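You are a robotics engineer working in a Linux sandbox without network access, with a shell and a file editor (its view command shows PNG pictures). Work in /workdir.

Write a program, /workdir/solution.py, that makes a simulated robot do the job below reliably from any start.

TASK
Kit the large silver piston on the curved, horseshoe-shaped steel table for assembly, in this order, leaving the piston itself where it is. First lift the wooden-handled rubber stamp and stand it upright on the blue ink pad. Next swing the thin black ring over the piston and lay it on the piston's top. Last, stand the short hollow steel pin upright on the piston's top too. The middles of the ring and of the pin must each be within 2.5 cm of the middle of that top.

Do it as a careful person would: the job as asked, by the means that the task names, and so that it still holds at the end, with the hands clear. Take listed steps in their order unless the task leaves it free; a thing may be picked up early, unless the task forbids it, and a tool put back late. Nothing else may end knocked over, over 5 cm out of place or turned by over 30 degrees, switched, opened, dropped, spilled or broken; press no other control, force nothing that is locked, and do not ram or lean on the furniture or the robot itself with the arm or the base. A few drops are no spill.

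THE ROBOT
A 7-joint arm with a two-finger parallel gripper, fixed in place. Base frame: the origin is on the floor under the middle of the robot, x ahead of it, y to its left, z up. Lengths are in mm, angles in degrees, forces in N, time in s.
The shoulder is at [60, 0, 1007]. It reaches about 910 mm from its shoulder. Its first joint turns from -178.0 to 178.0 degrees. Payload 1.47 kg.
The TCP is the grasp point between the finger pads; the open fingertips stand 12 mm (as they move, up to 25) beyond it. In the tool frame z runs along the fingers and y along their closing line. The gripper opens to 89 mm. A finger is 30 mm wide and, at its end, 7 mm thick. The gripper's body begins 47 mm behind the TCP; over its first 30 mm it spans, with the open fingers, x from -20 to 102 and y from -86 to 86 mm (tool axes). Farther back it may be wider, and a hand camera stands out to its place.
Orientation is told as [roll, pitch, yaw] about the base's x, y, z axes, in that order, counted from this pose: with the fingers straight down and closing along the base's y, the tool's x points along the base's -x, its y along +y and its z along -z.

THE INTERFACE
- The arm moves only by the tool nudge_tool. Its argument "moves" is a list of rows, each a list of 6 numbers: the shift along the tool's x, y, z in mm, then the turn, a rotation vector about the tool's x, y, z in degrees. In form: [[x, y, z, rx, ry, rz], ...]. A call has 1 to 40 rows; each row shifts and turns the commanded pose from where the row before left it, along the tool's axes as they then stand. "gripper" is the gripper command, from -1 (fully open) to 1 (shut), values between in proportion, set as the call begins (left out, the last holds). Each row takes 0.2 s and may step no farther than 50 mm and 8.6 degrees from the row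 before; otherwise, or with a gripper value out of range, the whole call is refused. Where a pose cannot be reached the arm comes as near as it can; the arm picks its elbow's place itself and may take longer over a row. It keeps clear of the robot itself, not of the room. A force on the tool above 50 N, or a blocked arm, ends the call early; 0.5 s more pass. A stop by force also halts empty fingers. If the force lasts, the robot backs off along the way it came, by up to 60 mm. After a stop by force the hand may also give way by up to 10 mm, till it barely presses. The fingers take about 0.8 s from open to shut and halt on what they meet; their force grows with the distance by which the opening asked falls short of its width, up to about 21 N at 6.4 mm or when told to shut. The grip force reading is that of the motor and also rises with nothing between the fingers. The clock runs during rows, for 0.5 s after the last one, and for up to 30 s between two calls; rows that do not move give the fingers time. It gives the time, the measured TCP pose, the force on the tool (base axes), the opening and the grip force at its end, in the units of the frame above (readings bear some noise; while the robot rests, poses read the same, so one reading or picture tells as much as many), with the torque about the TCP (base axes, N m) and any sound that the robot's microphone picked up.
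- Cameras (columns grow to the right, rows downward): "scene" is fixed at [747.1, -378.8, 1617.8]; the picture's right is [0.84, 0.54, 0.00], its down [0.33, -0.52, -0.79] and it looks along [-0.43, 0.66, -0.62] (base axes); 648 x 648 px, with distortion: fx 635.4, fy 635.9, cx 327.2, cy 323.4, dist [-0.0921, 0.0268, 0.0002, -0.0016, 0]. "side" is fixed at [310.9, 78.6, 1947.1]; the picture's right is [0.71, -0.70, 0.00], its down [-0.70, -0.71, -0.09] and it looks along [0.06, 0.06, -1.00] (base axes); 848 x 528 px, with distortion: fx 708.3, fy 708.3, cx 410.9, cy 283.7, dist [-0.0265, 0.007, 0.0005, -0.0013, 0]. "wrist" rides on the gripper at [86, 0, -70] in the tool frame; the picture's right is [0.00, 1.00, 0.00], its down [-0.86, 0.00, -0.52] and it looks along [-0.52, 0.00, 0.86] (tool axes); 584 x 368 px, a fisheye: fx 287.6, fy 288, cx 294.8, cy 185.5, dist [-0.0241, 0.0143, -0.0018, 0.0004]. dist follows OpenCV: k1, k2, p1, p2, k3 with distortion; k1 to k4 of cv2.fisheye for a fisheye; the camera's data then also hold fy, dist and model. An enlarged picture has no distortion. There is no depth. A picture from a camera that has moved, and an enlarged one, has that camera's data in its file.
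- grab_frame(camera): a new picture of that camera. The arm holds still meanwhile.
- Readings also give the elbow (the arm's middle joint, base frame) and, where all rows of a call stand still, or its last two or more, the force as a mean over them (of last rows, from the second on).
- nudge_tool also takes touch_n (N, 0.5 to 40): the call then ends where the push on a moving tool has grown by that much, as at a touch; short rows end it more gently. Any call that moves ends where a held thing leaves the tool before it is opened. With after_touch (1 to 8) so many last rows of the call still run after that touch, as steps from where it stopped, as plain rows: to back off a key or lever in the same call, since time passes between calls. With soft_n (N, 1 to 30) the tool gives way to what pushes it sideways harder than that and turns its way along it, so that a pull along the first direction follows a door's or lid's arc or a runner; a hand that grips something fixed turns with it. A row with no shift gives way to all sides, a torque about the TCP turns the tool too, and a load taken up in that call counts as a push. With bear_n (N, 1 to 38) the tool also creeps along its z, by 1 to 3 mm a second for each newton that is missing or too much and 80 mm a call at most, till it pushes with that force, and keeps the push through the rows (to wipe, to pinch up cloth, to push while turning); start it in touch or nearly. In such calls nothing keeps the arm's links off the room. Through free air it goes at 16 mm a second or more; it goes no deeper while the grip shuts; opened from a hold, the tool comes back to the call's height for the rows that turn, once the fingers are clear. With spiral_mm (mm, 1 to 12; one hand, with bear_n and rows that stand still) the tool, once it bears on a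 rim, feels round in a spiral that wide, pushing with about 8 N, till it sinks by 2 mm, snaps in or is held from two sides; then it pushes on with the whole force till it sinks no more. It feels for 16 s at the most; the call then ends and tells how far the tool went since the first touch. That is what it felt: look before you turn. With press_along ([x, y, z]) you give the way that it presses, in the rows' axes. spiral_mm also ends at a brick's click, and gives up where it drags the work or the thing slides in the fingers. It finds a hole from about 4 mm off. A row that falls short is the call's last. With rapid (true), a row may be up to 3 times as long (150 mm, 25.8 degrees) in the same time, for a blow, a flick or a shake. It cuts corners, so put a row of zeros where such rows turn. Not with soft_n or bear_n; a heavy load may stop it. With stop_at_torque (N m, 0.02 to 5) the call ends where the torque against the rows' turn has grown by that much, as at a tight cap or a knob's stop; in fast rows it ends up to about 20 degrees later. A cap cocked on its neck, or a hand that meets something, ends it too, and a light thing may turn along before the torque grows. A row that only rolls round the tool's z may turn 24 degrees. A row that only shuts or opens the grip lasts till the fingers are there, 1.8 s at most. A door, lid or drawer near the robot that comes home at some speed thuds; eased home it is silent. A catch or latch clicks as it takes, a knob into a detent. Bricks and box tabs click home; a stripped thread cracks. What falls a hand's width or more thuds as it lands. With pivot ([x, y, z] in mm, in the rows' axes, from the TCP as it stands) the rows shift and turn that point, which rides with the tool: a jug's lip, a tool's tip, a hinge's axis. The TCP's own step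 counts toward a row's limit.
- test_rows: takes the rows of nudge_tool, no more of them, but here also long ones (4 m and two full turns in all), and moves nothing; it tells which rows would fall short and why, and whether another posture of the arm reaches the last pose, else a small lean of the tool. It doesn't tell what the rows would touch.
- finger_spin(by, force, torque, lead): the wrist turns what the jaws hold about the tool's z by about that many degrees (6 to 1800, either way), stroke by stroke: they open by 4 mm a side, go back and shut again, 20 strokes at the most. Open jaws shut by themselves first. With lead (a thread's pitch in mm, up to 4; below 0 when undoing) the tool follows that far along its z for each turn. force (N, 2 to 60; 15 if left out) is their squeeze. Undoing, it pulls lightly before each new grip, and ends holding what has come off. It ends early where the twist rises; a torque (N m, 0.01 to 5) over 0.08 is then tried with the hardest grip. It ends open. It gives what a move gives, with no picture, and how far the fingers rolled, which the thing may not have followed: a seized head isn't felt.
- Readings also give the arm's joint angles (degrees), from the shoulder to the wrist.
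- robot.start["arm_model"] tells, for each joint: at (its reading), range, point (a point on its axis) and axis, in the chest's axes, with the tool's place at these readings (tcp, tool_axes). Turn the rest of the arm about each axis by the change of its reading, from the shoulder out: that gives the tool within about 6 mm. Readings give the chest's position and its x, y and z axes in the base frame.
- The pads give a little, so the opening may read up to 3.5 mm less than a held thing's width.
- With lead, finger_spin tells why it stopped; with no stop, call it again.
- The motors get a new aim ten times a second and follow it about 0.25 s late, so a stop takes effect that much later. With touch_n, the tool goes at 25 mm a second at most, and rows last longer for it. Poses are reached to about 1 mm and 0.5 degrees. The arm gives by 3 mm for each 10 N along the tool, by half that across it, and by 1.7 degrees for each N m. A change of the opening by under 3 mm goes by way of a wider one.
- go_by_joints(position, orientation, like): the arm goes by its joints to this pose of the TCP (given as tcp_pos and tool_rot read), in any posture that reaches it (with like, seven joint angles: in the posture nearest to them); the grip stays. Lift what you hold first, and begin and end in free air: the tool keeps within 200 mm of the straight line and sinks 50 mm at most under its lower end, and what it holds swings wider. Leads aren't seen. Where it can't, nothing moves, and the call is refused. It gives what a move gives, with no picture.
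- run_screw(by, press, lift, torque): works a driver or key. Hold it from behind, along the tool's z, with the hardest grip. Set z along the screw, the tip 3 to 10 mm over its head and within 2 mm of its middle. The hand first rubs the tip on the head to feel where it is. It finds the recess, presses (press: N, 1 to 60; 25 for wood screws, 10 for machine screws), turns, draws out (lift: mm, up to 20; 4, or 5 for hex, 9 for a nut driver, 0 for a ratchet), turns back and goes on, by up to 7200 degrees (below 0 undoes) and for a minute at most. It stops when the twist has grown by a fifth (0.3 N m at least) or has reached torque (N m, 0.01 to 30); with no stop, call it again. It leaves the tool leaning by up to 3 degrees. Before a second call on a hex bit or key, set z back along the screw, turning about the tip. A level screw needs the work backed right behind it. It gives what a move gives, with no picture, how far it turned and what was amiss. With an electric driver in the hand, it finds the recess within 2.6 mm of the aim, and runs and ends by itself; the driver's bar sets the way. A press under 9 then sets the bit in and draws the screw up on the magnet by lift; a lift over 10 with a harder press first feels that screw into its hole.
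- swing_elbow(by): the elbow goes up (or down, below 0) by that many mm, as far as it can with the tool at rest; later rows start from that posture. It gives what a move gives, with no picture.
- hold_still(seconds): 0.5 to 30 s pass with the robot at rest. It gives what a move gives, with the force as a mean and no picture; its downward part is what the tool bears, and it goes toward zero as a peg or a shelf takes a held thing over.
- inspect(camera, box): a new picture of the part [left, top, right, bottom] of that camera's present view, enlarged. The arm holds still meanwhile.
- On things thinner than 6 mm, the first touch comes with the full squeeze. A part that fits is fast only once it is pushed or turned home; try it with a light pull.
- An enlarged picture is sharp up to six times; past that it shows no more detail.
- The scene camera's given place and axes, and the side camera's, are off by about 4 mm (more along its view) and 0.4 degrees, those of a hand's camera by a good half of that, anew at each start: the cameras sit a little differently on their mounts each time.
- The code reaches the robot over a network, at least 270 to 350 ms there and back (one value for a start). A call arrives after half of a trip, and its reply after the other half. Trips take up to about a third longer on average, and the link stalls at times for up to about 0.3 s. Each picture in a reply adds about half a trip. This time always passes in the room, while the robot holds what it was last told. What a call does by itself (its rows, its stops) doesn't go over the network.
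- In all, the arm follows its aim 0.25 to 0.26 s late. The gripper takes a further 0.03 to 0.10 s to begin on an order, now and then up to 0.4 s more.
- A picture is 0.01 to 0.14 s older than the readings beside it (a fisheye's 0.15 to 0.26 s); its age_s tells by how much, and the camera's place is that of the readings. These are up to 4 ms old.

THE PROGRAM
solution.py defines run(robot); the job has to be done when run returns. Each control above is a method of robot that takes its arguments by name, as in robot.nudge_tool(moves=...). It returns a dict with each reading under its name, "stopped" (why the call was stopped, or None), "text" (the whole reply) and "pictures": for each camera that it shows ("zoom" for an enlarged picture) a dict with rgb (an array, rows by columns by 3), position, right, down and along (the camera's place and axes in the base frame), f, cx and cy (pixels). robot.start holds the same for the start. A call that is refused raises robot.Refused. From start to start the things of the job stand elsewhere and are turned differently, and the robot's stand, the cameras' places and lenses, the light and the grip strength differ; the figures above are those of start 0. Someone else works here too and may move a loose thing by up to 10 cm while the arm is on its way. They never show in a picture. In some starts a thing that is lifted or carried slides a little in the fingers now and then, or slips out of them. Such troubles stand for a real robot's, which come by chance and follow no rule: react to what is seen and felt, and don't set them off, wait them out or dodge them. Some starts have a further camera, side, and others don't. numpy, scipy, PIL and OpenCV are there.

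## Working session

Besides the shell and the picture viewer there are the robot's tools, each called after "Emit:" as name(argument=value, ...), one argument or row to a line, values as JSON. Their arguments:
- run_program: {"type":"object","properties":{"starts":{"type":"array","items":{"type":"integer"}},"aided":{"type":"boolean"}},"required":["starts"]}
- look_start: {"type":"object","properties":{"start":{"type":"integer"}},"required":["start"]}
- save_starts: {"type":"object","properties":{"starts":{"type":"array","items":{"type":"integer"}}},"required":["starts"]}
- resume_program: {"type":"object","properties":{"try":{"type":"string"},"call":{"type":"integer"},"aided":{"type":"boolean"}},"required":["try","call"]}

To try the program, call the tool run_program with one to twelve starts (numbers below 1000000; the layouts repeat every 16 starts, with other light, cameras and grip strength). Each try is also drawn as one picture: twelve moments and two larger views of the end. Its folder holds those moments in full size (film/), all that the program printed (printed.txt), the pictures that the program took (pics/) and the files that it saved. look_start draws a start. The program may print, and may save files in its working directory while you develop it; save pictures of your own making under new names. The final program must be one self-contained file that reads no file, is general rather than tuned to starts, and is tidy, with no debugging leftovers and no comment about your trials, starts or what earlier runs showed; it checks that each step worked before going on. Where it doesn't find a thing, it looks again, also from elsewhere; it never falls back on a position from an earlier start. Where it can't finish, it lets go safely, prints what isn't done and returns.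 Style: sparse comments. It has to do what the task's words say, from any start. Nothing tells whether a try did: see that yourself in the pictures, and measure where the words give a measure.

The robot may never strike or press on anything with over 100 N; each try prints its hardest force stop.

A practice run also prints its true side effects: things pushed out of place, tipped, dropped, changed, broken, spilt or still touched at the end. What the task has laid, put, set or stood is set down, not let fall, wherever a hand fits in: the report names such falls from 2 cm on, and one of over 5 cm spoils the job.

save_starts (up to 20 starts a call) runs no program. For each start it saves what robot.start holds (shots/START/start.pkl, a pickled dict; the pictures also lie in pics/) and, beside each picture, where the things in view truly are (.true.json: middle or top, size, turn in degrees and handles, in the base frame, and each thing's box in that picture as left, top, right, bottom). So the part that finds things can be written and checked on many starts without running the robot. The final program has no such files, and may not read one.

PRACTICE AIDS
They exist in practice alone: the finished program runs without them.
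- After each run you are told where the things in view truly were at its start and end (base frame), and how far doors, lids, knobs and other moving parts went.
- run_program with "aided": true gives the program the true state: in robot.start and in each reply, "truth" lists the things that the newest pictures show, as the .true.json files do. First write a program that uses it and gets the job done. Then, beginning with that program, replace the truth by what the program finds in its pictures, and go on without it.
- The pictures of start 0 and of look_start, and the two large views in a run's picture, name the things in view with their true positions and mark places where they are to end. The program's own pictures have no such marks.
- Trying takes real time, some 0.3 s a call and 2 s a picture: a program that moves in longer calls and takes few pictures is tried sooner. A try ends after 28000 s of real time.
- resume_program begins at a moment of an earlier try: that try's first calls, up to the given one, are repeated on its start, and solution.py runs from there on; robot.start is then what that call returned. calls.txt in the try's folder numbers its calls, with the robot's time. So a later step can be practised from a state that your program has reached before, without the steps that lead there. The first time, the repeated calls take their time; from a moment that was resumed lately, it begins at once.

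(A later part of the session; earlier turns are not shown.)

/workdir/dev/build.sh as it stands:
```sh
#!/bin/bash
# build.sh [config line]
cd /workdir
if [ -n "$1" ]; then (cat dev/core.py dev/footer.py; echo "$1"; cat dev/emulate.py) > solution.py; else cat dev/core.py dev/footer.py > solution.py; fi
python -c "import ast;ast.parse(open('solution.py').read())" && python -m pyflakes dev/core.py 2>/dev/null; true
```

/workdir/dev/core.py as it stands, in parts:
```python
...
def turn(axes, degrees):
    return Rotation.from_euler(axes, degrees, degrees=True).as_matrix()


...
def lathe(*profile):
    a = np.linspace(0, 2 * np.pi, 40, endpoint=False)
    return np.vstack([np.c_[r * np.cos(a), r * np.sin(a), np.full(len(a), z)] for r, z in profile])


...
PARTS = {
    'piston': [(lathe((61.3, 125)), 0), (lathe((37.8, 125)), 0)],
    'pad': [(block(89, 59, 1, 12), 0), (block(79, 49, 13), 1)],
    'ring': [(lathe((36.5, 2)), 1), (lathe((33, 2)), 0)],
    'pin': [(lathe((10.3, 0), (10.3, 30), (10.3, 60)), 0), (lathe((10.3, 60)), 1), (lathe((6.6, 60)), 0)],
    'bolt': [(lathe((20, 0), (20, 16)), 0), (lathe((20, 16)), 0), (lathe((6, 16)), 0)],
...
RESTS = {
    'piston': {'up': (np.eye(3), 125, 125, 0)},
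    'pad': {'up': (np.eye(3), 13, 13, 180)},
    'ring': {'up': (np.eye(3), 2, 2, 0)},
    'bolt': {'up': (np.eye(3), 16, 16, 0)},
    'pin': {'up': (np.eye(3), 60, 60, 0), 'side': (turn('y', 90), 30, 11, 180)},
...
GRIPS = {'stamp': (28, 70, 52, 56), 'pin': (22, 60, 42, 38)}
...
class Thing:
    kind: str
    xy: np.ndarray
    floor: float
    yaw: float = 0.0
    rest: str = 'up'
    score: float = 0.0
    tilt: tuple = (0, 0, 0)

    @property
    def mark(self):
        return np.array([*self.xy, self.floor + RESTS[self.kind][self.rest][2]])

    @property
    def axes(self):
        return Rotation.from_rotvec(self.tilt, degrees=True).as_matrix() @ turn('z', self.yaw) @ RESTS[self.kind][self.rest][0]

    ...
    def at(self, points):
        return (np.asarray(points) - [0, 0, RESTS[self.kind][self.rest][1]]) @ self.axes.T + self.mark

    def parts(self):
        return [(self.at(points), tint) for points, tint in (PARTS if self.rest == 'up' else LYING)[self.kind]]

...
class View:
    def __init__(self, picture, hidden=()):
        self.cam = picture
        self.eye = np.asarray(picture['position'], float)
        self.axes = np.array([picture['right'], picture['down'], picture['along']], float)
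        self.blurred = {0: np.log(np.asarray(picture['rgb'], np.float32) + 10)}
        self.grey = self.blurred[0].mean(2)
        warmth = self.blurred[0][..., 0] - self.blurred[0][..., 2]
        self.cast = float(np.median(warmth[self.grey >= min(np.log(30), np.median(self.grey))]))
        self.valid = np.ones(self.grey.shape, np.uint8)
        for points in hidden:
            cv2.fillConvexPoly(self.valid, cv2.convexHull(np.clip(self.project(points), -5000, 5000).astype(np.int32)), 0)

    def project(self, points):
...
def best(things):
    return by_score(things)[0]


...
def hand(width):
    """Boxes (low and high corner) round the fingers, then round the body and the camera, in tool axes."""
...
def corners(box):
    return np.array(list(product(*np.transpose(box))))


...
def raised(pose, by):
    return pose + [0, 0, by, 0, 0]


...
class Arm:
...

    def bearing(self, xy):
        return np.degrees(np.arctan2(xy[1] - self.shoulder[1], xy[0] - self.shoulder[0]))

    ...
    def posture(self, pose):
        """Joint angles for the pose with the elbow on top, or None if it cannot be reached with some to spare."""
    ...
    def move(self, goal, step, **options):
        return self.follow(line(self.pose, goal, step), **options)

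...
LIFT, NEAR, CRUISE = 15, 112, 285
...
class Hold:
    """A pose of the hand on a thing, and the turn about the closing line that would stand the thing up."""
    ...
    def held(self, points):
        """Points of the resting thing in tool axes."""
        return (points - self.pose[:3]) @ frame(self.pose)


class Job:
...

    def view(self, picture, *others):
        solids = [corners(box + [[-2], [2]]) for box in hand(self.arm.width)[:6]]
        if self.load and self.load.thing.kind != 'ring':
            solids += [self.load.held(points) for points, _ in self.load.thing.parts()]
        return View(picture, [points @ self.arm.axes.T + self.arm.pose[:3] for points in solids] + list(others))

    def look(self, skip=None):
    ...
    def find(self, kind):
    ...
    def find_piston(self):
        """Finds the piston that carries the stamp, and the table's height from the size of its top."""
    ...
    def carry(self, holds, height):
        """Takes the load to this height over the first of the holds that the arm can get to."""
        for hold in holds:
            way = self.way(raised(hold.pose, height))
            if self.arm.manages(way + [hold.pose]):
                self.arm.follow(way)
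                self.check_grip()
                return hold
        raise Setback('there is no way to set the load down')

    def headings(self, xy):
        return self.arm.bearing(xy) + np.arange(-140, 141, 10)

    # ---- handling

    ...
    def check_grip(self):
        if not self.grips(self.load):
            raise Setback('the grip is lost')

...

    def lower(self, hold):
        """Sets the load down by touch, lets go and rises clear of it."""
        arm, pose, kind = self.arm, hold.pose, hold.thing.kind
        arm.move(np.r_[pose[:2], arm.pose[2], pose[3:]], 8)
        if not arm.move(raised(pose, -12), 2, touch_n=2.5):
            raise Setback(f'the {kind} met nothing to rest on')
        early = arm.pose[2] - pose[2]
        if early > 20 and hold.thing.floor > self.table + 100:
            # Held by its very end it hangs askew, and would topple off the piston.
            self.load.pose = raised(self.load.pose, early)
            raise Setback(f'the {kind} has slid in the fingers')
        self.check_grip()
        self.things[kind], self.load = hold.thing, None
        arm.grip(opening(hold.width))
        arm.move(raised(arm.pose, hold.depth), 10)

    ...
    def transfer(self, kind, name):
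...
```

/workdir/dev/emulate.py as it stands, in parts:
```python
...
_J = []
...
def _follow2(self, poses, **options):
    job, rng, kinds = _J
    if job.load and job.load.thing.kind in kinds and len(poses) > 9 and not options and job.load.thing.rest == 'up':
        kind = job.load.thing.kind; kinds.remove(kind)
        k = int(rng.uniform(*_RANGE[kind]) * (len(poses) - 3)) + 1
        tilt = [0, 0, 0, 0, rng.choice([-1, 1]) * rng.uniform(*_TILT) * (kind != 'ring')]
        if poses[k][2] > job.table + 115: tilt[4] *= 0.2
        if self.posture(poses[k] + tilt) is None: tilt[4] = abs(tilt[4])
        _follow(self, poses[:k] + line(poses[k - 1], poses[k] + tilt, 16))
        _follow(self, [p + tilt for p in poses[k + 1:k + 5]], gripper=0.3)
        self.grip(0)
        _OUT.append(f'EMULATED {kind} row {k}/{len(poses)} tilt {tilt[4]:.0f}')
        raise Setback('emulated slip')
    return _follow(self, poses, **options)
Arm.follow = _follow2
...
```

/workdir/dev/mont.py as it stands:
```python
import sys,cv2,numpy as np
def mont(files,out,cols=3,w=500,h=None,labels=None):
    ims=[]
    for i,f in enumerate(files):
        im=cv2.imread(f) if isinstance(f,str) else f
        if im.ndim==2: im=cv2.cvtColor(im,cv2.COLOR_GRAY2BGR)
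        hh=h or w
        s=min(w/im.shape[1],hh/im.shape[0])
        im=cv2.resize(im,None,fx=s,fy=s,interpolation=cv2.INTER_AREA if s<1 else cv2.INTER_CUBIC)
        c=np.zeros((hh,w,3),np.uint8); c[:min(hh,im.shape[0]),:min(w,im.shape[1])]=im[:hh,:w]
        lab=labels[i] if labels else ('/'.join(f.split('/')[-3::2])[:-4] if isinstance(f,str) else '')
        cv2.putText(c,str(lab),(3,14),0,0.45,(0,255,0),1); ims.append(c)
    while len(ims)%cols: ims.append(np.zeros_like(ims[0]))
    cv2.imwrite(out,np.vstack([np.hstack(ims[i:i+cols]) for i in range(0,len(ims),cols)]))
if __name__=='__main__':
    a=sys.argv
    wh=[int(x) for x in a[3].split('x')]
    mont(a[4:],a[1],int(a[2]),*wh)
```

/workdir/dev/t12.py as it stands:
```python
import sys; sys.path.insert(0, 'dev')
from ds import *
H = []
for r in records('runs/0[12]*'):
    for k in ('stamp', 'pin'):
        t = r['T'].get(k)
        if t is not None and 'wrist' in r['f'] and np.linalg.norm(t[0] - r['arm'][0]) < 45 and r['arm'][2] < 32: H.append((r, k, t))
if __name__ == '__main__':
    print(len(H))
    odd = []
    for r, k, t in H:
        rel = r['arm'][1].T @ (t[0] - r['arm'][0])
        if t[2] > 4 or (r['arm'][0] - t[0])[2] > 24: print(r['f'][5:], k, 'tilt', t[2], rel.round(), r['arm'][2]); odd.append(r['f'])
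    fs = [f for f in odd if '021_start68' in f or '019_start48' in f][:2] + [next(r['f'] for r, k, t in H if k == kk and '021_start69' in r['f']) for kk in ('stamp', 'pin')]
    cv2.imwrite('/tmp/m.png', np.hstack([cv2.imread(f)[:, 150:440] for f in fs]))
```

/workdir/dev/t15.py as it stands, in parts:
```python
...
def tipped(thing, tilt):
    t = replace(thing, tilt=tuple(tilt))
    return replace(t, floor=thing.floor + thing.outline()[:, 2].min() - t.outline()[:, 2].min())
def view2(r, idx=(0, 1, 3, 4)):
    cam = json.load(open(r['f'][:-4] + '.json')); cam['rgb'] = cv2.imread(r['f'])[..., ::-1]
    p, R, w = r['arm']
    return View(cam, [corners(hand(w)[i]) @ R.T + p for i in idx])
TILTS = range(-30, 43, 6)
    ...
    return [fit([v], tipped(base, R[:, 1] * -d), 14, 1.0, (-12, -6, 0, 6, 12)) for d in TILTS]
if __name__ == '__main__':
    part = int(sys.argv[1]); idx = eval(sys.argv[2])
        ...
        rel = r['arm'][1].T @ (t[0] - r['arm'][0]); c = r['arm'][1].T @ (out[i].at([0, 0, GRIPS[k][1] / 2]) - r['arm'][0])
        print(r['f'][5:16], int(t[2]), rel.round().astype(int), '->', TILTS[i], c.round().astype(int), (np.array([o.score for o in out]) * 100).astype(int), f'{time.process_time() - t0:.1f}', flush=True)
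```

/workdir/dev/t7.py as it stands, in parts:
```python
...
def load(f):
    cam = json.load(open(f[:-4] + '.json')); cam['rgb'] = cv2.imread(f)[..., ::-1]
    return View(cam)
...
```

```bash
cd /workdir; cat solution.py | tail -40 | cut -c1-200; ls runs/023_start68 runs/022_start68 runs/023_start68/pics; cat runs/022_start68/printed.txt | cut -c1-220 | head -30; echo; cat runs/023_start68/printed.txt | cut -c1-220 | head -30; python dev/log.py 021_start68 18 32 stamp | cut -c1-200
```

```text
import numpy as np
def show(tag, r):
    t = [t for t in r.get('truth', []) if 'stamp' in t['name']]
    print(tag, r.get('tcp_pos'), r.get('force'), r.get('grip_width'), [(x['centre'], x['yaw'], x['tilt']) for x in t])
def run(robot):
    show('start', robot.start)
    robot.inspect(camera='scene', box=[415, 351, 505, 441])
    robot.inspect(camera='wrist', box=[190, 140, 400, 350])
    for w in (32, 36, 58):
        show(w, robot.nudge_tool(moves=[[0, 0, 0.01, 0, 0, 0]], gripper=1 - 2 * w / 88.9))
        robot.inspect(camera='scene', box=[415, 351, 505, 441])
runs/022_start68:
calls.txt
film
film.png
pics
printed.txt
solution.py

runs/023_start68:
calls.txt
film
film.png
pics
printed.txt
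solution.py

runs/023_start68/pics:
039_zoom.json
039_zoom.png
040_zoom.json
040_zoom.png
043_zoom.json
043_zoom.png
045_zoom.json
045_zoom.png
047_zoom.json
047_zoom.png
start [178.1, 306.7, 1021.2] [1.2, 0.3, -0.2] [0.01, -0.02, 0.02] 27.9 [([195.0, 320.0, 1002.0], -170.0, 29, [957.0, 1048.0])]
26 [178.7, 306.3, 1021.1] [-0.1, 0.2, -0.1] [0.0, -0.01, 0.0] 25.6 [([380.0, 756.0, 38.0], 47.0, 104, [1.0, 75.0])]
29.5 [178.7, 306.3, 1021.1] [0.6, -0.4, -0.2] [0.03, 0.01, 0.0] 30.0 [([337.0, 742.0, 15.0], -179.0, 90, [0.0, 30.0])]
33 [178.7, 306.3, 1021.1] [0.1, 0.1, 0.4] [0.0, 0.0, 0.01] 32.4 [([337.0, 742.0, 15.0], -179.0, 90, [0.0, 30.0])]
40 [178.6, 306.3, 1021.1] [0.3, -0.3, 0.1] [0.05, 0.0, 0.0] 39.8 [([337.0, 742.0, 15.0], -179.0, 90, [0.0, 30.0])]
58 [178.7, 306.3, 1021.1] [-0.1, -0.3, -0.2] [0.01, -0.03, -0.01] 57.6 [([337.0, 742.0, 15.0], -179.0, 90, [0.0, 30.0])]

start [178.1, 306.7, 1021.2] [1.2, 0.3, -0.2] 27.9 [([195.0, 320.0, 1002.0], -170.0, 29)]
32 [178.8, 306.4, 1021.2] [-0.1, -0.1, 0.1] 32.5 [([232.0, 507.0, 763.0], 119.0, 37)]
36 [178.8, 306.4, 1021.2] [0.7, 0.3, 0.0] 36.7 [([-42.0, 172.0, 67.0], -142.0, 106)]
58 [178.8, 306.4, 1021.2] [0.0, 0.0, 0.3] 58.1 [([-42.0, 172.0, 67.0], -142.0, 106)]
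#18 n5 [664,107,1173] [-0,11,-170] F0 w58.1/0 j[10,25,0,52,0,91,0]
search [<ring up 574,93 z939 yaw0 s0.18>,<ring up 641,89 z1062 yaw0 s0.08>,<ring up 641,87 z1062 yaw0 s0.07> ..4]
refine <stamp up 663,107 z1062 yaw0 s0.87>
#20 n1 [663,108,1174] [0,12,-169] F0 w58.1/0 j[10,24,0,54,0,90,0]
#21 n13 T4 [663,108,1113] [-0,11,-169] F-0 w58.1/0 j[10,19,0,72,0,77,0]
#22 n4 g1 [663,107,1113] [-0,11,-169] F-0 w28.4/27 j[10,19,0,72,0,77,0]
TRUE rubber stamp [664,107,1103] yaw -1 tilt 3 rel [0,-0,-10]
#23 n4 [663,107,1127] [-0,11,-169] F-0 w28.4/28 j[10,20,0,68,0,80,0]
TRUE rubber stamp [665,107,1117] yaw -1 tilt 3 rel [1,-0,-10]
> put_on(pad)
#24 n40 [224,275,1025] [-0,11,0] F0 w27.7/27 j[57,-25,-4,131,8,82,-128]
TRUE rubber stamp [244,278,1006] yaw 165 tilt 26 rel [19,2,-19]
#25 n6 [176,308,1036] [0,11,29] F-1 w27.7/27 j[65,-21,-1,125,7,86,-146]
TRUE rubber stamp [192,320,1018] yaw -166 tilt 26 rel [15,11,-18]
carry H[175,308,1003,209,12]w28sw0
#27 n1 [178,305,1036] [0,11,29] F-0 w27.7/27 j[65,-21,-1,125,7,86,-147]
TRUE rubber stamp [195,317,1017] yaw -166 tilt 26 rel [16,11,-19]
#28 n23 T2 [177,306,1020] [-0,11,29] F0 w27.7/28 j[65,-21,0,128,6,83,-146] | row 10: the force on the tool changed by as much as was ask
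TRUE rubber stamp [194,318,1002] yaw -166 tilt 25 rel [16,11,-18]
#29 n4 g-0 [178,306,1020] [-0,11,29] F-0 w57.6/0 j[65,-21,0,128,6,83,-146] | heard: thud,thud
TRUE rubber stamp [-329,407,31] yaw -61 tilt 98 rel [-507,100,-989]
#30 n5 [179,306,1068] [0,11,29] F-0 w57.6/0 j[65,-21,-1,120,6,91,-146]
TRUE rubber stamp [-367,389,26] yaw -74 tilt 90 rel [-546,83,-1042]
> find(stamp)
#31 n8 [180,311,1225] [0,12,29] F0 w57.6/0 j[64,-11,-1,84,7,117,-143]
#32 fly [181,312,1223] [0,12,-111] F0 w57.6/0 j[66,-30,2,105,1,93,-1]
```

```bash
cd /workdir; cat > solution.py <<'E'
import numpy as np
def show(tag, r):
    t = [t for t in r.get('truth', []) if 'stamp' in t['name']]
    print(tag, r.get('tcp_pos'), r.get('tool_rot'), r.get('force'), r.get('grip_width'), [(x['centre'], x['yaw'], x['tilt']) for x in t])
def run(robot):
    show('start', robot.start)
    show('lean', robot.nudge_tool(moves=[[2, 0, -1, 0, 6.5, 0]] * 4 + [[0] * 6]))
    robot.inspect(camera='scene', box=[415, 351, 505, 441])
    a = np.radians(38)
    show('touch', robot.nudge_tool(moves=[[-2 * np.sin(a), 0, 2 * np.cos(a), 0, 0, 0]] * 25, touch_n=2.5))
    robot.inspect(camera='scene', box=[415, 351, 505, 441])
    show('open', robot.nudge_tool(moves=[[0] * 6] * 4, gripper=1 - 2 * 58 / 88.9))
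    robot.inspect(camera='scene', box=[415, 351, 505, 441])
E
```

```text
(no output)
```

Emit:
resume_program(
  try="021_start68",
  call=27,
  aided=true,
)

```text
start 68: the program ran to its end; ended at 76 s after 6 calls; force stops 0; side effects: none; picture: runs/024_start68/film.png
truly, at the start (base frame, mm): rubber stamp middle [665.0, 105.0, 1103.0], turned 0.0 degrees; ink pad middle [178.0, 308.0, 951.0], turned -136.0 degrees; piston ring middle [506.0, 84.0, 947.0], turned 48.0 degrees; large piston middle [665.0, 105.0, 1007.0], turned 25.0 degrees; piston pin middle [357.0, 242.0, 975.0], turned 6.0 degrees; small piston middle [500.0, -310.0, 932.0], turned -10.0 degrees; gauge plunger middle [40.0, -340.0, 1122.0], slid to -0.0 (shut 0.0, open 28.0); parts scale middle [300.0, -380.0, 909.0], turned 0.0 degrees; small piston middle [615.0, -315.0, 932.0], turned -3.0 degrees; parts scale tare button middle [355.0, -466.0, 919.0], slid to -0.0 (shut 0.0, open 2.0); height gauge middle [40.0, -300.0, 1025.0], turned 0.0 degrees
truly, at the end (base frame, mm): rubber stamp middle [180.0, 318.0, 993.0], turned -169.0 degrees; ink pad middle [178.0, 308.0, 951.0], turned -136.0 degrees; piston ring middle [506.0, 84.0, 947.0], turned 48.0 degrees; large piston middle [665.0, 105.0, 1007.0], turned 25.0 degrees; piston pin middle [357.0, 242.0, 975.0], turned 6.0 degrees
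truly, parts that move: gauge plunger slides from 0 (shut) to 28 (open) mm: -0 at the start, -0 to -0 on the way, -0 at the end; parts scale tare button slides from 0 (shut) to 2 (open) mm: -0 at the start, -0 to -0 on the way, -0 at the end
start [178.8, 305.9, 1035.9] [0.0, 12.0, 29.5] [0.8, 0.6, -1.2] 27.9 [([196.0, 320.0, 1017.0], -171.0, 30)]
lean [172.7, 303.7, 1043.0] [0.2, 37.9, 29.6] [-0.7, 0.5, -0.8] 27.9 [([180.0, 312.0, 1017.0], -169.0, 10)]
touch [173.5, 303.1, 1021.6] [0.2, 37.8, 29.6] [-0.1, 1.3, 1.6] 27.9 [([181.0, 312.0, 995.0], -169.0, 10)]
open [173.5, 303.1, 1021.6] [0.2, 37.8, 29.6] [0.0, 0.3, 0.0] 58.4 [([180.0, 318.0, 993.0], -169.0, 0)]
```

```bash
cd /workdir; cat > dev/t17.py <<'E'
import sys, time; sys.path.insert(0, 'dev')
import core
from t15 import *
from mont import mont
core.PARTS['stamp'][2:] = [(lathe((6.8, 20), (6.8, 44)), 1), (lathe((7, 41), (14.3, 53), (14.3, 66), (11, 70)), 1)]
def silhouette(view, thing):
    shape = np.zeros(view.grey.shape, np.uint8)
    for points, _ in thing.parts():
        cv2.fillConvexPoly(shape, cv2.convexHull(np.round(view.project(points)).astype(np.int32)), 1)
    return shape
def analyse(r, k, t):
    p, R, w = r['arm']; v = view2(r)
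    wood = np.clip((v.blurred[0][..., 0] - v.blurred[0][..., 2] - v.cast - 0.25) / 0.1, -1, 1) * v.valid
    L = GRIPS[k][1]; a = np.radians(t[2] if t[2] < 90 else 180 - t[2])
    floor = t[0][2] - L / 2 * np.cos(a) - (22 if k == 'stamp' else 11) * np.sin(a)
    base = Thing(k, p[:2].copy(), floor, t[1]); out = []
    ahead = R[:2, 0] / np.linalg.norm(R[:2, 0])
    for d in TILTS:
        tp = tipped(base, R[:, 1] * -d)
        c = [replace(tp, xy=tp.xy + ahead * dx + R[:2, 1] * dy, floor=tp.floor + dz) for dx in range(-24, 13, 3) for dy in (-3, 0, 3) for dz in (-6, -2, 2, 6)]
        out.append(best(replace(x, score=float((wood * silhouette(v, x)).sum())) for x in c))
    return out, wood, v
if __name__ == '__main__':
    ims = []; labs = []
    for r, k, t in [h for h in H if h[1] == 'stamp'][int(sys.argv[1])::2]:
        t0 = time.process_time(); out, wood, v = analyse(r, k, t); i = int(np.argmax([o.score for o in out]))
        rel = r['arm'][1].T @ (t[0] - r['arm'][0]); c = r['arm'][1].T @ (out[i].at([0, 0, GRIPS[k][1] / 2]) - r['arm'][0])
        print(r['f'][5:16], int(t[2]), rel.round().astype(int), '->', TILTS[i], c.round().astype(int), (np.array([o.score for o in out]) * 100 / out[i].score).astype(int), f'{time.process_time() - t0:.1f}', flush=True)
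        im = np.dstack([(wood * 127 + 128).astype(np.uint8)] * 3)
        cv2.drawContours(im, cv2.findContours(silhouette(v, out[i]), cv2.RETR_LIST, cv2.CHAIN_APPROX_NONE)[0], -1, (0, 0, 255))
        u = int(v.cam['cx']); ims.append(im[150:368, u - 60:u + 60]); labs.append(r['f'][5:16] + f' {TILTS[i]}')
    mont(ims, f'/tmp/m{sys.argv[1]}.png', 12, 150, 272, labs)
E
(python dev/t17.py 0 > /tmp/a0 &  python dev/t17.py 1 > /tmp/a1; wait); cat /tmp/a0; echo; cat /tmp/a1; python -c "
import cv2,numpy as np
cv2.imwrite('/tmp/m.png',np.vstack([cv2.imread('/tmp/m0.png'),cv2.imread('/tmp/m1.png')]))"
```

```text
012_start0/ 1 [-2 -1 15] -> 12 [ 5  0 14] [ 55  61  68  79  89  99  98 100  92  84  77  72  63] 0.7
013_start16 12 [-6  4 24] -> 0 [-5  3 22] [ 75  81  87  94  98 100  99  96  91  85  80  78  75] 0.7
013_start21 0 [-3  0 17] -> 6 [ 0  0 17] [ 56  62  70  80  91  99 100  97  92  84  77  73  65] 0.7
013_start26 1 [-4  0 14] -> 6 [ 0  0 18] [ 57  63  71  80  90  99 100  98  89  81  74  69  59] 0.7
013_start30 3 [-1  1 16] -> 0 [-4  3 18] [ 63  68  76  85  95 100  99  99  92  85  79  75  72] 0.7
015_start33 7 [ 3  1 13] -> 12 [ 5  3 12] [ 44  51  61  73  85  98  99 100  94  89  81  73  63] 0.7
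016_start36 9 [ 0  0 15] -> 0 [ 4  0 13] [ 63  74  85  95  99 100  95  91  82  77  73  69  63] 0.7
016_start38 5 [-3  0 10] -> 6 [8 3 9] [ 73  79  84  88  96  98 100  93  86  79  73  68  63] 0.7
016_start41 1 [-4  0 20] -> 12 [ 2 -3 15] [ 54  60  67  76  87  97  99 100  95  84  75  73  72] 0.7
017_start43 2 [-2 -1 16] -> 12 [ 6  0 11] [ 60  66  74  85  94  98  99 100  90  82  75  70  66] 0.7
018_start45 2 [-4  0 18] -> 0 [-5 -3 21] [ 67  71  78  87  95 100  99  97  92  85  79  73  72] 0.7
018_start47 0 [-6  0 17] -> 6 [ 0  0 17] [ 51  58  68  79  91  97 100  99  90  80  74  70  68] 0.7
018_start49 1 [-3  0 16] -> 0 [-8  0 22] [ 61  65  73  83  93 100  98  98  92  86  79  75  72] 0.7
018_start51 0 [-4  1 19] -> 6 [ 1  0 15] [ 66  71  80  89  98  98 100  97  90  83  76  70  68] 0.7
018_start53 0 [-3  0 12] -> 6 [-2  0 15] [ 53  58  66  77  86  97 100  96  93  84  78  72  65] 0.7
019_start48 8 [ 0  4 24] -> 6 [ 3  3 19] [ 71  77  85  93  98  99 100  96  87  82  77  73  71] 0.7
019_start55 8 [-1  3 15] -> 0 [-7  3 18] [ 57  64  72  85  94 100  99  99  93  84  76  73  70] 0.7
019_start57 2 [-10  -1  21] -> 6 [ 0  0 15] [ 73  78  85  94  98  99 100  97  91  85  79  75  76] 0.7
019_start58 4 [ 1 -1 17] -> 12 [ 5  0 12] [ 65  70  78  87  95  99  98 100  91  83  78  72  70] 0.7
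019_start60 0 [-1  0 13] -> 0 [-4  0 19] [ 56  60  69  79  91 100  99  97  89  80  74  69  65] 0.7
020_start62 6 [ 1  1 14] -> 6 [-3  0 19] [ 59  64  72  81  92  99 100  97  92  85  79  75  69] 0.7
020_start64 3 [-4 -1 20] -> 0 [-12  -3  26] [ 58  62  70  80  91 100  99  97  93  89  83  77  76] 0.7
020_start67 1 [-1  0 16] -> 6 [-2 -3 15] [ 56  62  70  80  93  99 100  97  92  82  75  68  67] 0.7
021_start69 5 [-7 -2 19] -> 6 [-3 -3 20] [ 67  73  80  89  95  98 100  97  90  82  75  71  70] 0.7

012_start1/ 1 [-7  0 19] -> 0 [-8  0 26] [ 58  65  73  83  93 100  99  96  93  86  78  73  71] 0.7
013_start17 1 [-5  0 21] -> 12 [-2 -3 19] [ 55  60  68  79  88  98  99 100  97  85  77  71  72] 0.7
013_start23 5 [-4  2 19] -> 6 [-3  3 20] [ 61  68  76  86  94  99 100  99  94  85  79  75  72] 0.7
013_start27 1 [-4  0 20] -> 12 [ 5  0 15] [ 61  65  74  85  94  98  99 100  90  82  76  72  68] 0.7
013_start31 5 [-2  2 18] -> 12 [ 5  0 14] [ 61  67  74  84  94  98  99 100  91  84  78  74  70] 0.7
016_start34 6 [ 6 -2 16] -> 6 [ 5 -3 23] [ 71  78  84  90  98  98 100  96  92  83  73  64  59] 0.7
016_start37 5 [ 9 -1 13] -> -12 [12  0  1] [ 86  91  95 100  99  95  99  94  87  77  68  62  57] 0.7
016_start39 6 [-6 -2 16] -> 6 [-3 -3 18] [ 59  65  73  83  95  99 100  99  95  86  80  74  74] 0.7
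017_start42 2 [-5  1 20] -> 6 [ 0  0 17] [ 68  73  81  90  98  98 100  98  90  84  77  73  70] 0.7
018_start44 1 [-5  0 18] -> 0 [-4  0 21] [ 64  69  77  87  96 100  99  97  92  85  79  74  71] 0.7
018_start46 8 [-6 -4 20] -> 6 [-4 -3 18] [ 62  68  76  85  94  99 100  99  94  86  79  74  75] 0.7
018_start48 3 [ 2  1 17] -> 0 [-4 -3 19] [ 67  73  80  89  97 100  99  98  92  84  78  72  70] 0.7
018_start50 3 [-4 -1 22] -> 6 [-8  0 25] [ 58  63  70  81  92  99 100  97  93  87  80  75  74] 0.7
018_start52 1 [-5  0 18] -> 6 [-3  0 18] [ 63  69  77  86  95  97 100  97  92  86  79  74  71] 0.7
019_start46 6 [-6  3 17] -> 0 [-8  3 21] [ 71  77  84  92  97 100  99  98  93  86  81  76  76] 0.7
019_start54 1 [-8 -1 20] -> 0 [-8  0 23] [ 67  73  80  88  97 100  99  97  92  84  76  71  72] 0.7
019_start56 1 [-11   0  20] -> 0 [-9  0 23] [ 67  72  81  90  99 100  99  96  92  86  79  74  74] 0.7
019_start57 2 [-11   0  22] -> 0 [-8  0 21] [ 73  78  85  93  98 100  98  97  91  85  78  75  77] 0.7
019_start59 7 [-3  2 18] -> 6 [ 0  3 16] [ 63  68  77  87  96  98 100  99  93  86  81  75  72] 0.7
019_start61 1 [-3  1 25] -> 6 [ 0  0 21] [ 68  73  81  91  97  98 100  98  90  83  77  73  71] 0.7
020_start63 0 [-7  0 22] -> 6 [-4  0 22] [ 59  65  75  86  95  98 100  99  92  81  74  72  72] 0.7
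020_start65 3 [-3  2 17] -> 0 [-7  0 19] [ 59  66  74  85  95 100  98  96  90  80  72  68  67] 0.7
021_start68 26 [-23   2  14] -> 36 [-16  -3  16] [-40 -29 -13   6  27  45  52  61  72  83  96 100  95] 0.7
```

View /tmp/m.png

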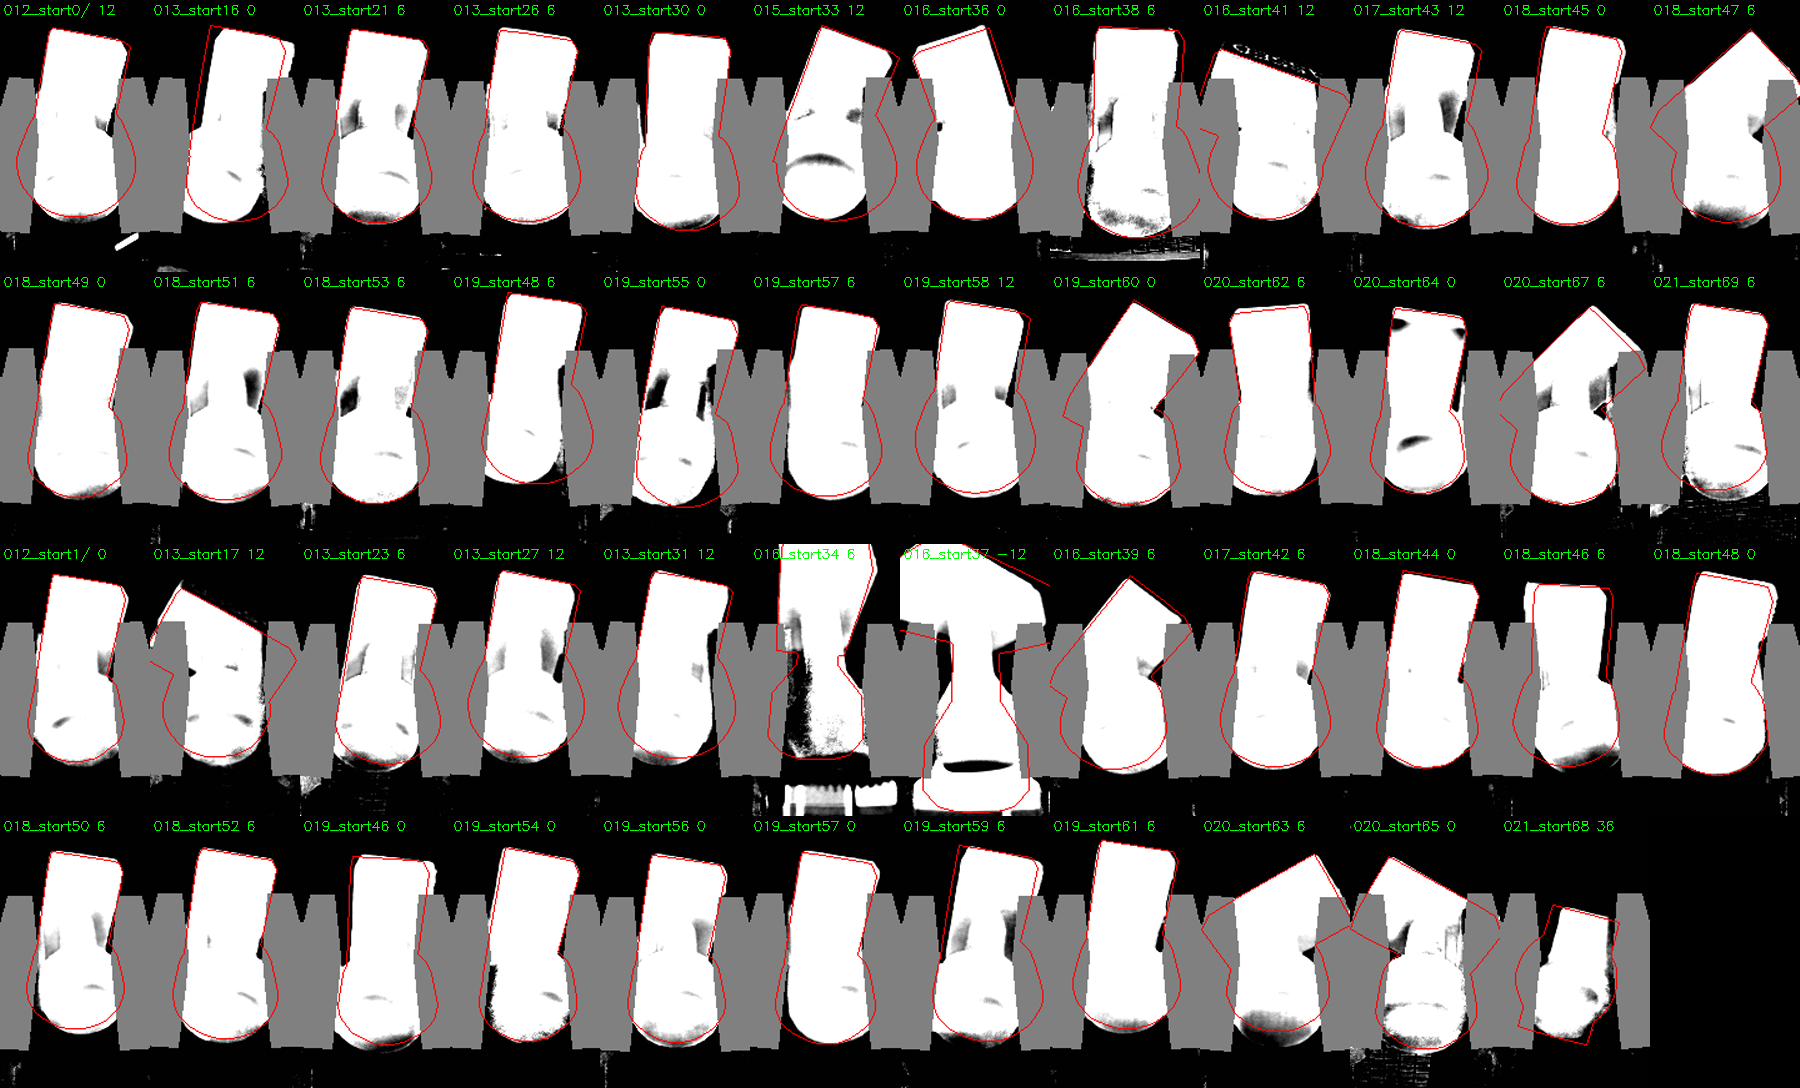

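```bash
cd /workdir; python - <<'E'
s = open('dev/core.py').read()
def rep(a, b):
    global s
    assert s.count(a) == 1, a
    s = s.replace(a, b)
rep("""    score: float = 0.0
    tilt: tuple = (0, 0, 0)
""", """    score: float = 0.0
""")
rep("""Rotation.from_rotvec(self.tilt, degrees=True).as_matrix() @ turn('z', self.yaw) @ RESTS""", """turn('z', self.yaw) @ RESTS""")
rep("""        self.valid = np.ones(self.grey.shape, np.uint8)
        for points in hidden:
            cv2.fillConvexPoly(self.valid, cv2.convexHull(np.clip(self.project(points), -5000, 5000).astype(np.int32)), 0)
""", """        self.warmth = warmth - self.cast
        self.valid = 1 - self.cover(hidden)

    def cover(self, solids):
        mask = np.zeros(self.grey.shape, np.uint8)
        for points in solids:
            cv2.fillConvexPoly(mask, cv2.convexHull(np.clip(self.project(points), -5000, 5000).astype(np.int32)), 1)
        return mask
""")
rep("""    def bearing(self, xy):
""", """    def placed(self, solids):
        return [points @ self.axes.T + self.pose[:3] for points in solids]

    def bearing(self, xy):
""")
rep("""    def view(self, picture, *others):
""", """    def view(self, picture):
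""")
rep("""        return View(picture, [points @ self.arm.axes.T + self.arm.pose[:3] for points in solids] + list(others))
""", """        return View(picture, self.arm.placed(solids))
""")
rep("""    def lower(self, hold):
        \"\"\"Sets the load down by touch, lets go and rises clear of it.\"\"\"
""", """    def as_seen(self, hold):
        \"\"\"The hold with the least tilt in the fingers that explains the wooden outline of the stamp as it touches down.\"\"\"
        arm, parts = self.arm, [points for points, _ in hold.thing.parts()]
        picture = self.robot.grab_frame(camera='wrist')['pictures']['wrist']
        view = View(picture, arm.placed(corners(box) for box in hand(arm.width)[[0, 1, 3, 4]]))
        wood, rated = np.clip(10 * view.warmth - 2.5, -1, 1) * view.valid, []
        for tilt, ahead, up in product(range(-30, 43, 6), range(-15, 19, 3), range(-6, 31, 3)):
            guess = replace(hold, pose=hold.pose + [*turn('z', hold.pose[3]) @ [ahead, 0, up], 0, tilt])
            solids = arm.placed(guess.held(points) for points in parts)
            if abs(solids[0][:, 2].min() - hold.thing.floor - 4) < 5:
                rated.append(((wood * view.cover(solids)).sum(), abs(tilt), guess))
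        most = max((score for score, _, _ in rated), default=0)
        likely = [entry for entry in rated if entry[0] > max(0.94 * most, 500)]
        return min(likely, key=lambda entry: (entry[1], -entry[0]))[2] if likely else hold

    def lower(self, hold, tries=3):
        \"\"\"Sets the load down by touch, lets go and rises clear of it.\"\"\"
""")
rep("""        if early > 20 and""", """        if early > 17 and""")
rep("""        self.check_grip()
        self.things[kind], self.load = hold.thing, None
""", """        self.check_grip()
        seen = self.as_seen(hold) if (kind, hold.thing.rest) == ('stamp', 'up') and tries else hold
        if abs(seen.pose[4] - pose[4]) > 9:
            self.load = seen
            arm.move(raised(arm.pose, LIFT), 5)
            return self.lower(self.carry([seen], LIFT), tries - 1)
        self.things[kind], self.load = hold.thing, None
""")
open('dev/core.py', 'w').write(s)
E
grep -n "self.view(" dev/core.py
cat > dev/t18.py <<'E'
import sys, time; sys.path.insert(0, 'dev')
import core
from t12 import *
if sys.argv[1] == '1': core.PARTS['stamp'][2:] = [(lathe((6.8, 20), (6.8, 44)), 1), (lathe((7, 41), (14.3, 53), (14.3, 66), (11, 70)), 1)]
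class R_:
    def grab_frame(s, camera): return {'pictures': {'wrist': s.cam}}
for r, k, t in [h for h in H if h[1] == 'stamp']:
    p, R, w = r['arm']; job = Job.__new__(Job); job.robot = R_(); arm = job.arm = Arm.__new__(Arm)
    cam = json.load(open(r['f'][:-4] + '.json')); cam['rgb'] = cv2.imread(r['f'])[..., ::-1]; job.robot.cam = cam
    heading, lean = np.degrees([np.arctan2(R[1, 0], R[0, 0]), np.arcsin(R[2, 0])])
    arm.axes, arm.pose, arm.width = R, np.r_[p, heading, lean], w
    a = np.radians(t[2]); floor = t[0][2] - 35 * np.cos(a) - 22 * np.sin(a); out = []
    t0 = time.process_time()
    for err in (-6, 0, 6):
        th = Thing(k, p[:2].copy(), floor + err, t[1]); hold = Hold(th, np.r_[p[:2], th.floor + 52, heading, lean], 28)
        out.append((job.as_seen(hold).pose - hold.pose)[[2, 4]].round().astype(int).tolist())
    print(r['f'][5:16], int(t[2]), out, f'{(time.process_time() - t0) / 3:.1f}')
E
(python dev/t18.py 0 > /tmp/a0 &  python dev/t18.py 1 > /tmp/a1; wait); paste /tmp/a0 /tmp/a1 | expand -t 60
```

```text
491:        view = self.view(self.robot.grab_frame(camera='wrist')['pictures']['wrist'])
507:        return self.view(reply['pictures']['zoom'])
012_start0/ 1 [[3, 0], [3, 0], [-3, 0]] 0.3                 012_start0/ 1 [[9, 0], [3, 0], [-3, 0]] 0.3
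012_start1/ 1 [[6, 0], [6, 0], [0, 0]] 0.3                  012_start1/ 1 [[9, 0], [6, 0], [-3, 6]] 0.3
013_start16 12 [[15, 0], [9, 0], [3, 0]] 0.3                013_start16 12 [[15, 0], [9, 0], [9, 0]] 0.3
013_start17 1 [[15, 0], [9, 0], [0, 6]] 0.3                 013_start17 1 [[15, 0], [9, 0], [0, 6]] 0.3
013_start21 0 [[3, 0], [3, 0], [-3, 0]] 0.3                 013_start21 0 [[9, 0], [3, 0], [-3, 0]] 0.3
013_start23 5 [[9, 0], [6, 0], [0, 0]] 0.3                  013_start23 5 [[9, 0], [6, 0], [-3, 6]] 0.3
013_start26 1 [[3, 0], [0, 0], [-6, 0]] 0.2                 013_start26 1 [[6, 0], [0, 0], [-6, 0]] 0.2
013_start27 1 [[6, 0], [6, 0], [0, 0]] 0.3                  013_start27 1 [[12, 0], [6, 0], [-3, 6]] 0.3
013_start30 3 [[3, 0], [0, 0], [-3, 0]] 0.3                 013_start30 3 [[6, 0], [3, 0], [-3, 0]] 0.3
013_start31 5 [[6, 0], [6, 0], [0, 0]] 0.3                  013_start31 5 [[12, 0], [6, 0], [-3, 6]] 0.3
015_start33 7 [[6, 0], [-3, 6], [-6, 0]] 0.2                015_start33 7 [[6, 0], [-3, 6], [-6, 0]] 0.2
016_start34 6 [[9, 0], [6, 0], [0, 0]] 0.3                  016_start34 6 [[9, 0], [6, 0], [0, 0]] 0.3
016_start36 9 [[0, -6], [-3, 0], [-6, 0]] 0.3               016_start36 9 [[3, 0], [-3, 0], [-6, 0]] 0.3
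016_start37 5 [[3, 0], [-3, 0], [-6, 0]] 0.3                016_start37 5 [[3, 0], [-3, 0], [-6, 0]] 0.3
016_start38 5 [[-3, 0], [-6, 0], [-6, 36]] 0.2              016_start38 5 [[0, 0], [-3, 0], [-6, 42]] 0.2
016_start39 6 [[6, 0], [6, 0], [0, 0]] 0.3                  016_start39 6 [[9, 0], [6, 0], [0, 0]] 0.3
016_start41 1 [[12, 0], [6, 0], [0, 6]] 0.3                 016_start41 1 [[12, 0], [6, 6], [-3, 12]] 0.3
017_start42 2 [[6, 0], [3, 0], [3, 0]] 0.3                  017_start42 2 [[6, 0], [3, 0], [3, 0]] 0.3
017_start43 2 [[3, 0], [0, 0], [-3, 0]] 0.3                 017_start43 2 [[3, 0], [3, 0], [-3, 0]] 0.3
018_start44 1 [[6, 0], [3, 0], [0, 0]] 0.3                  018_start44 1 [[6, 0], [6, 0], [0, 0]] 0.3
018_start45 2 [[6, 0], [3, 0], [0, 0]] 0.3                  018_start45 2 [[6, 0], [3, 0], [0, 0]] 0.3
018_start46 8 [[12, 0], [6, 0], [3, 0]] 0.3                 018_start46 8 [[15, 0], [9, 0], [0, 6]] 0.3
018_start47 0 [[3, 0], [3, 0], [-3, 0]] 0.3                 018_start47 0 [[9, 0], [3, 0], [-3, 0]] 0.3
018_start48 3 [[3, 0], [3, 0], [-3, 0]] 0.3                 018_start48 3 [[3, 0], [3, 0], [-3, 0]] 0.3
018_start49 1 [[3, 0], [3, 0], [-3, 0]] 0.3                 018_start49 1 [[6, 0], [3, 0], [-3, 0]] 0.3
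018_start50 3 [[12, 0], [9, 0], [3, 0]] 0.3                 018_start50 3 [[15, 0], [9, 0], [0, 6]] 0.3
018_start51 0 [[6, 0], [0, 0], [0, 0]] 0.3                  018_start51 0 [[6, 0], [3, 0], [0, 0]] 0.3
018_start52 1 [[6, 0], [3, 0], [0, 0]] 0.3                  018_start52 1 [[6, 0], [6, 0], [0, 0]] 0.3
018_start53 0 [[3, 0], [0, 0], [-6, 0]] 0.2                 018_start53 0 [[3, 0], [0, 0], [-6, 0]] 0.2
019_start46 6 [[6, 0], [3, 0], [0, 0]] 0.3                  019_start46 6 [[6, 0], [6, 0], [0, 0]] 0.3
019_start48 8 [[12, 0], [6, 0], [6, 0]] 0.3                 019_start48 8 [[12, 0], [12, 0], [6, 0]] 0.3
019_start54 1 [[6, 0], [6, 0], [3, 0]] 0.3                  019_start54 1 [[6, 0], [6, 0], [3, 0]] 0.3
019_start55 8 [[3, 0], [3, 0], [-3, 0]] 0.3                 019_start55 8 [[3, 0], [3, 0], [-3, 0]] 0.3
019_start56 1 [[9, 0], [3, 0], [3, 0]] 0.3                  019_start56 1 [[9, 0], [6, 0], [3, 0]] 0.3
019_start57 2 [[9, 0], [3, 0], [0, 0]] 0.3                  019_start57 2 [[9, 0], [6, 0], [3, 0]] 0.3
019_start57 2 [[9, 0], [6, 0], [6, 0]] 0.3                  019_start57 2 [[9, 0], [6, 0], [6, 0]] 0.3
019_start58 4 [[3, 0], [3, 0], [-3, 0]] 0.3                 019_start58 4 [[3, 0], [3, 0], [-3, 0]] 0.3
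019_start59 7 [[6, 0], [3, 0], [0, 0]] 0.3                  019_start59 7 [[9, 0], [3, 0], [0, 0]] 0.3
019_start60 0 [[0, 0], [0, 0], [-6, 0]] 0.2                 019_start60 0 [[0, 0], [0, 0], [-6, 0]] 0.2
019_start61 1 [[9, 0], [6, 0], [6, 0]] 0.3                  019_start61 1 [[9, 0], [9, 0], [6, 0]] 0.3
020_start62 6 [[6, 0], [3, 0], [-3, 0]] 0.3                 020_start62 6 [[9, 0], [3, 0], [-3, 0]] 0.3
020_start63 0 [[9, 0], [9, 0], [3, 0]] 0.3                  020_start63 0 [[9, 0], [9, 0], [3, 0]] 0.3
020_start64 3 [[9, 0], [9, 0], [3, 0]] 0.3                  020_start64 3 [[12, 0], [9, 0], [0, 6]] 0.3
020_start65 3 [[3, 0], [3, 0], [0, 0]] 0.3                  020_start65 3 [[3, 0], [3, 0], [0, 0]] 0.3
020_start67 1 [[3, 0], [3, 0], [-3, 0]] 0.3                 020_start67 1 [[3, 0], [3, 0], [-3, 0]] 0.3
021_start68 26 [[12, 30], [6, 30], [-3, 30]] 0.3            021_start68 26 [[12, 30], [6, 30], [-3, 36]] 0.3
021_start69 5 [[6, 0], [6, 0], [3, 0]] 0.3                  021_start69 5 [[6, 0], [6, 0], [3, 0]] 0.3
```

```bash
cd /workdir; sed -i 's/range(-15, 19, 3), range(-6, 31, 3)/range(-15, 19, 3), range(-15, 31, 3)/; s/hold.thing.floor - 4) < 5:/hold.thing.floor - 4) < 9:/' dev/core.py; sed -i 's/for err in (-6, 0, 6)/for err in (-9, -4, 0, 4, 9)/; s/\[\[2, 4\]\].round().astype(int).tolist()/[4].round().astype(int).tolist()/' dev/t18.py; python dev/t18.py 0 | grep -v "\[0, 0, 0, 0, 0\]"
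cat >> dev/emulate.py <<'E'

if globals().get('_ASKEW'):
    _pick = Job.pick
    def _pick2(self, thing):
        rng = _J[1]
        if thing.kind != 'stamp' or thing.rest != 'up' or self.setbacks: return _pick(self, thing)
        tilt, up, ahead = rng.choice(_ASKEW), rng.uniform(0, 12), rng.uniform(-4, 8)
        approach = Job.approach
        def approach2(self, thing):
            hold = approach(self, thing)
            off = np.r_[turn('z', hold.pose[3]) @ [ahead, 0, up], 0, tilt]
            if self.arm.posture(hold.pose + off) is None: off[4] = abs(tilt)
            self.arm.move(self.arm.pose + off * [1, 1, 0, 1, 1], 10); _J.append(off)
            return replace(hold, pose=hold.pose + off)
        Job.approach = approach2
        try: _pick(self, thing)
        finally: Job.approach = approach
        off = _J.pop(); self.load.pose = self.load.pose - off
        self.arm.move(raised(self.arm.pose, 20) - off * [0, 0, 0, 0, 1], 6)
        print('askew', off.round().tolist())
    Job.pick = _pick2
    _seen = Job.as_seen
    def _seen2(self, hold):
        r = _seen(self, hold); print('seen', (r.pose - hold.pose).round().tolist()); return r
    Job.as_seen = _seen2
    STEPS = STEPS[:1]
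    def work(self):
        self.find_piston()
        for kind in ('ring', 'pin', 'pad'): self.places.append(self.find(kind).xy)
        self.transfer('stamp', 'pad')
    Job.work = work
E
sed -i 's/    _follow(self, poses, \*\*options)$/&/' dev/emulate.py
dev/build.sh "_SEED=1; _KINDS=[]; _ASKEW=[18, 26, 32, -18, -26]"; tail -5 solution.py
```

```text
013_start17 1 [0, 0, 0, 0, 6] 0.8
015_start33 7 [0, 0, 0, 6, 12] 0.7
016_start36 9 [-6, 0, 0, 0, 0] 0.7
016_start37 5 [0, -6, 0, 0, 0] 0.7
016_start41 1 [0, 0, 0, 0, 6] 0.8
018_start53 0 [0, 0, 0, 0, 6] 0.6
021_start68 26 [24, 24, 30, 30, 30] 0.6
    def work(self):
        self.find_piston()
        for kind in ('ring', 'pin', 'pad'): self.places.append(self.find(kind).xy)
        self.transfer('stamp', 'pad')
    Job.work = work
```

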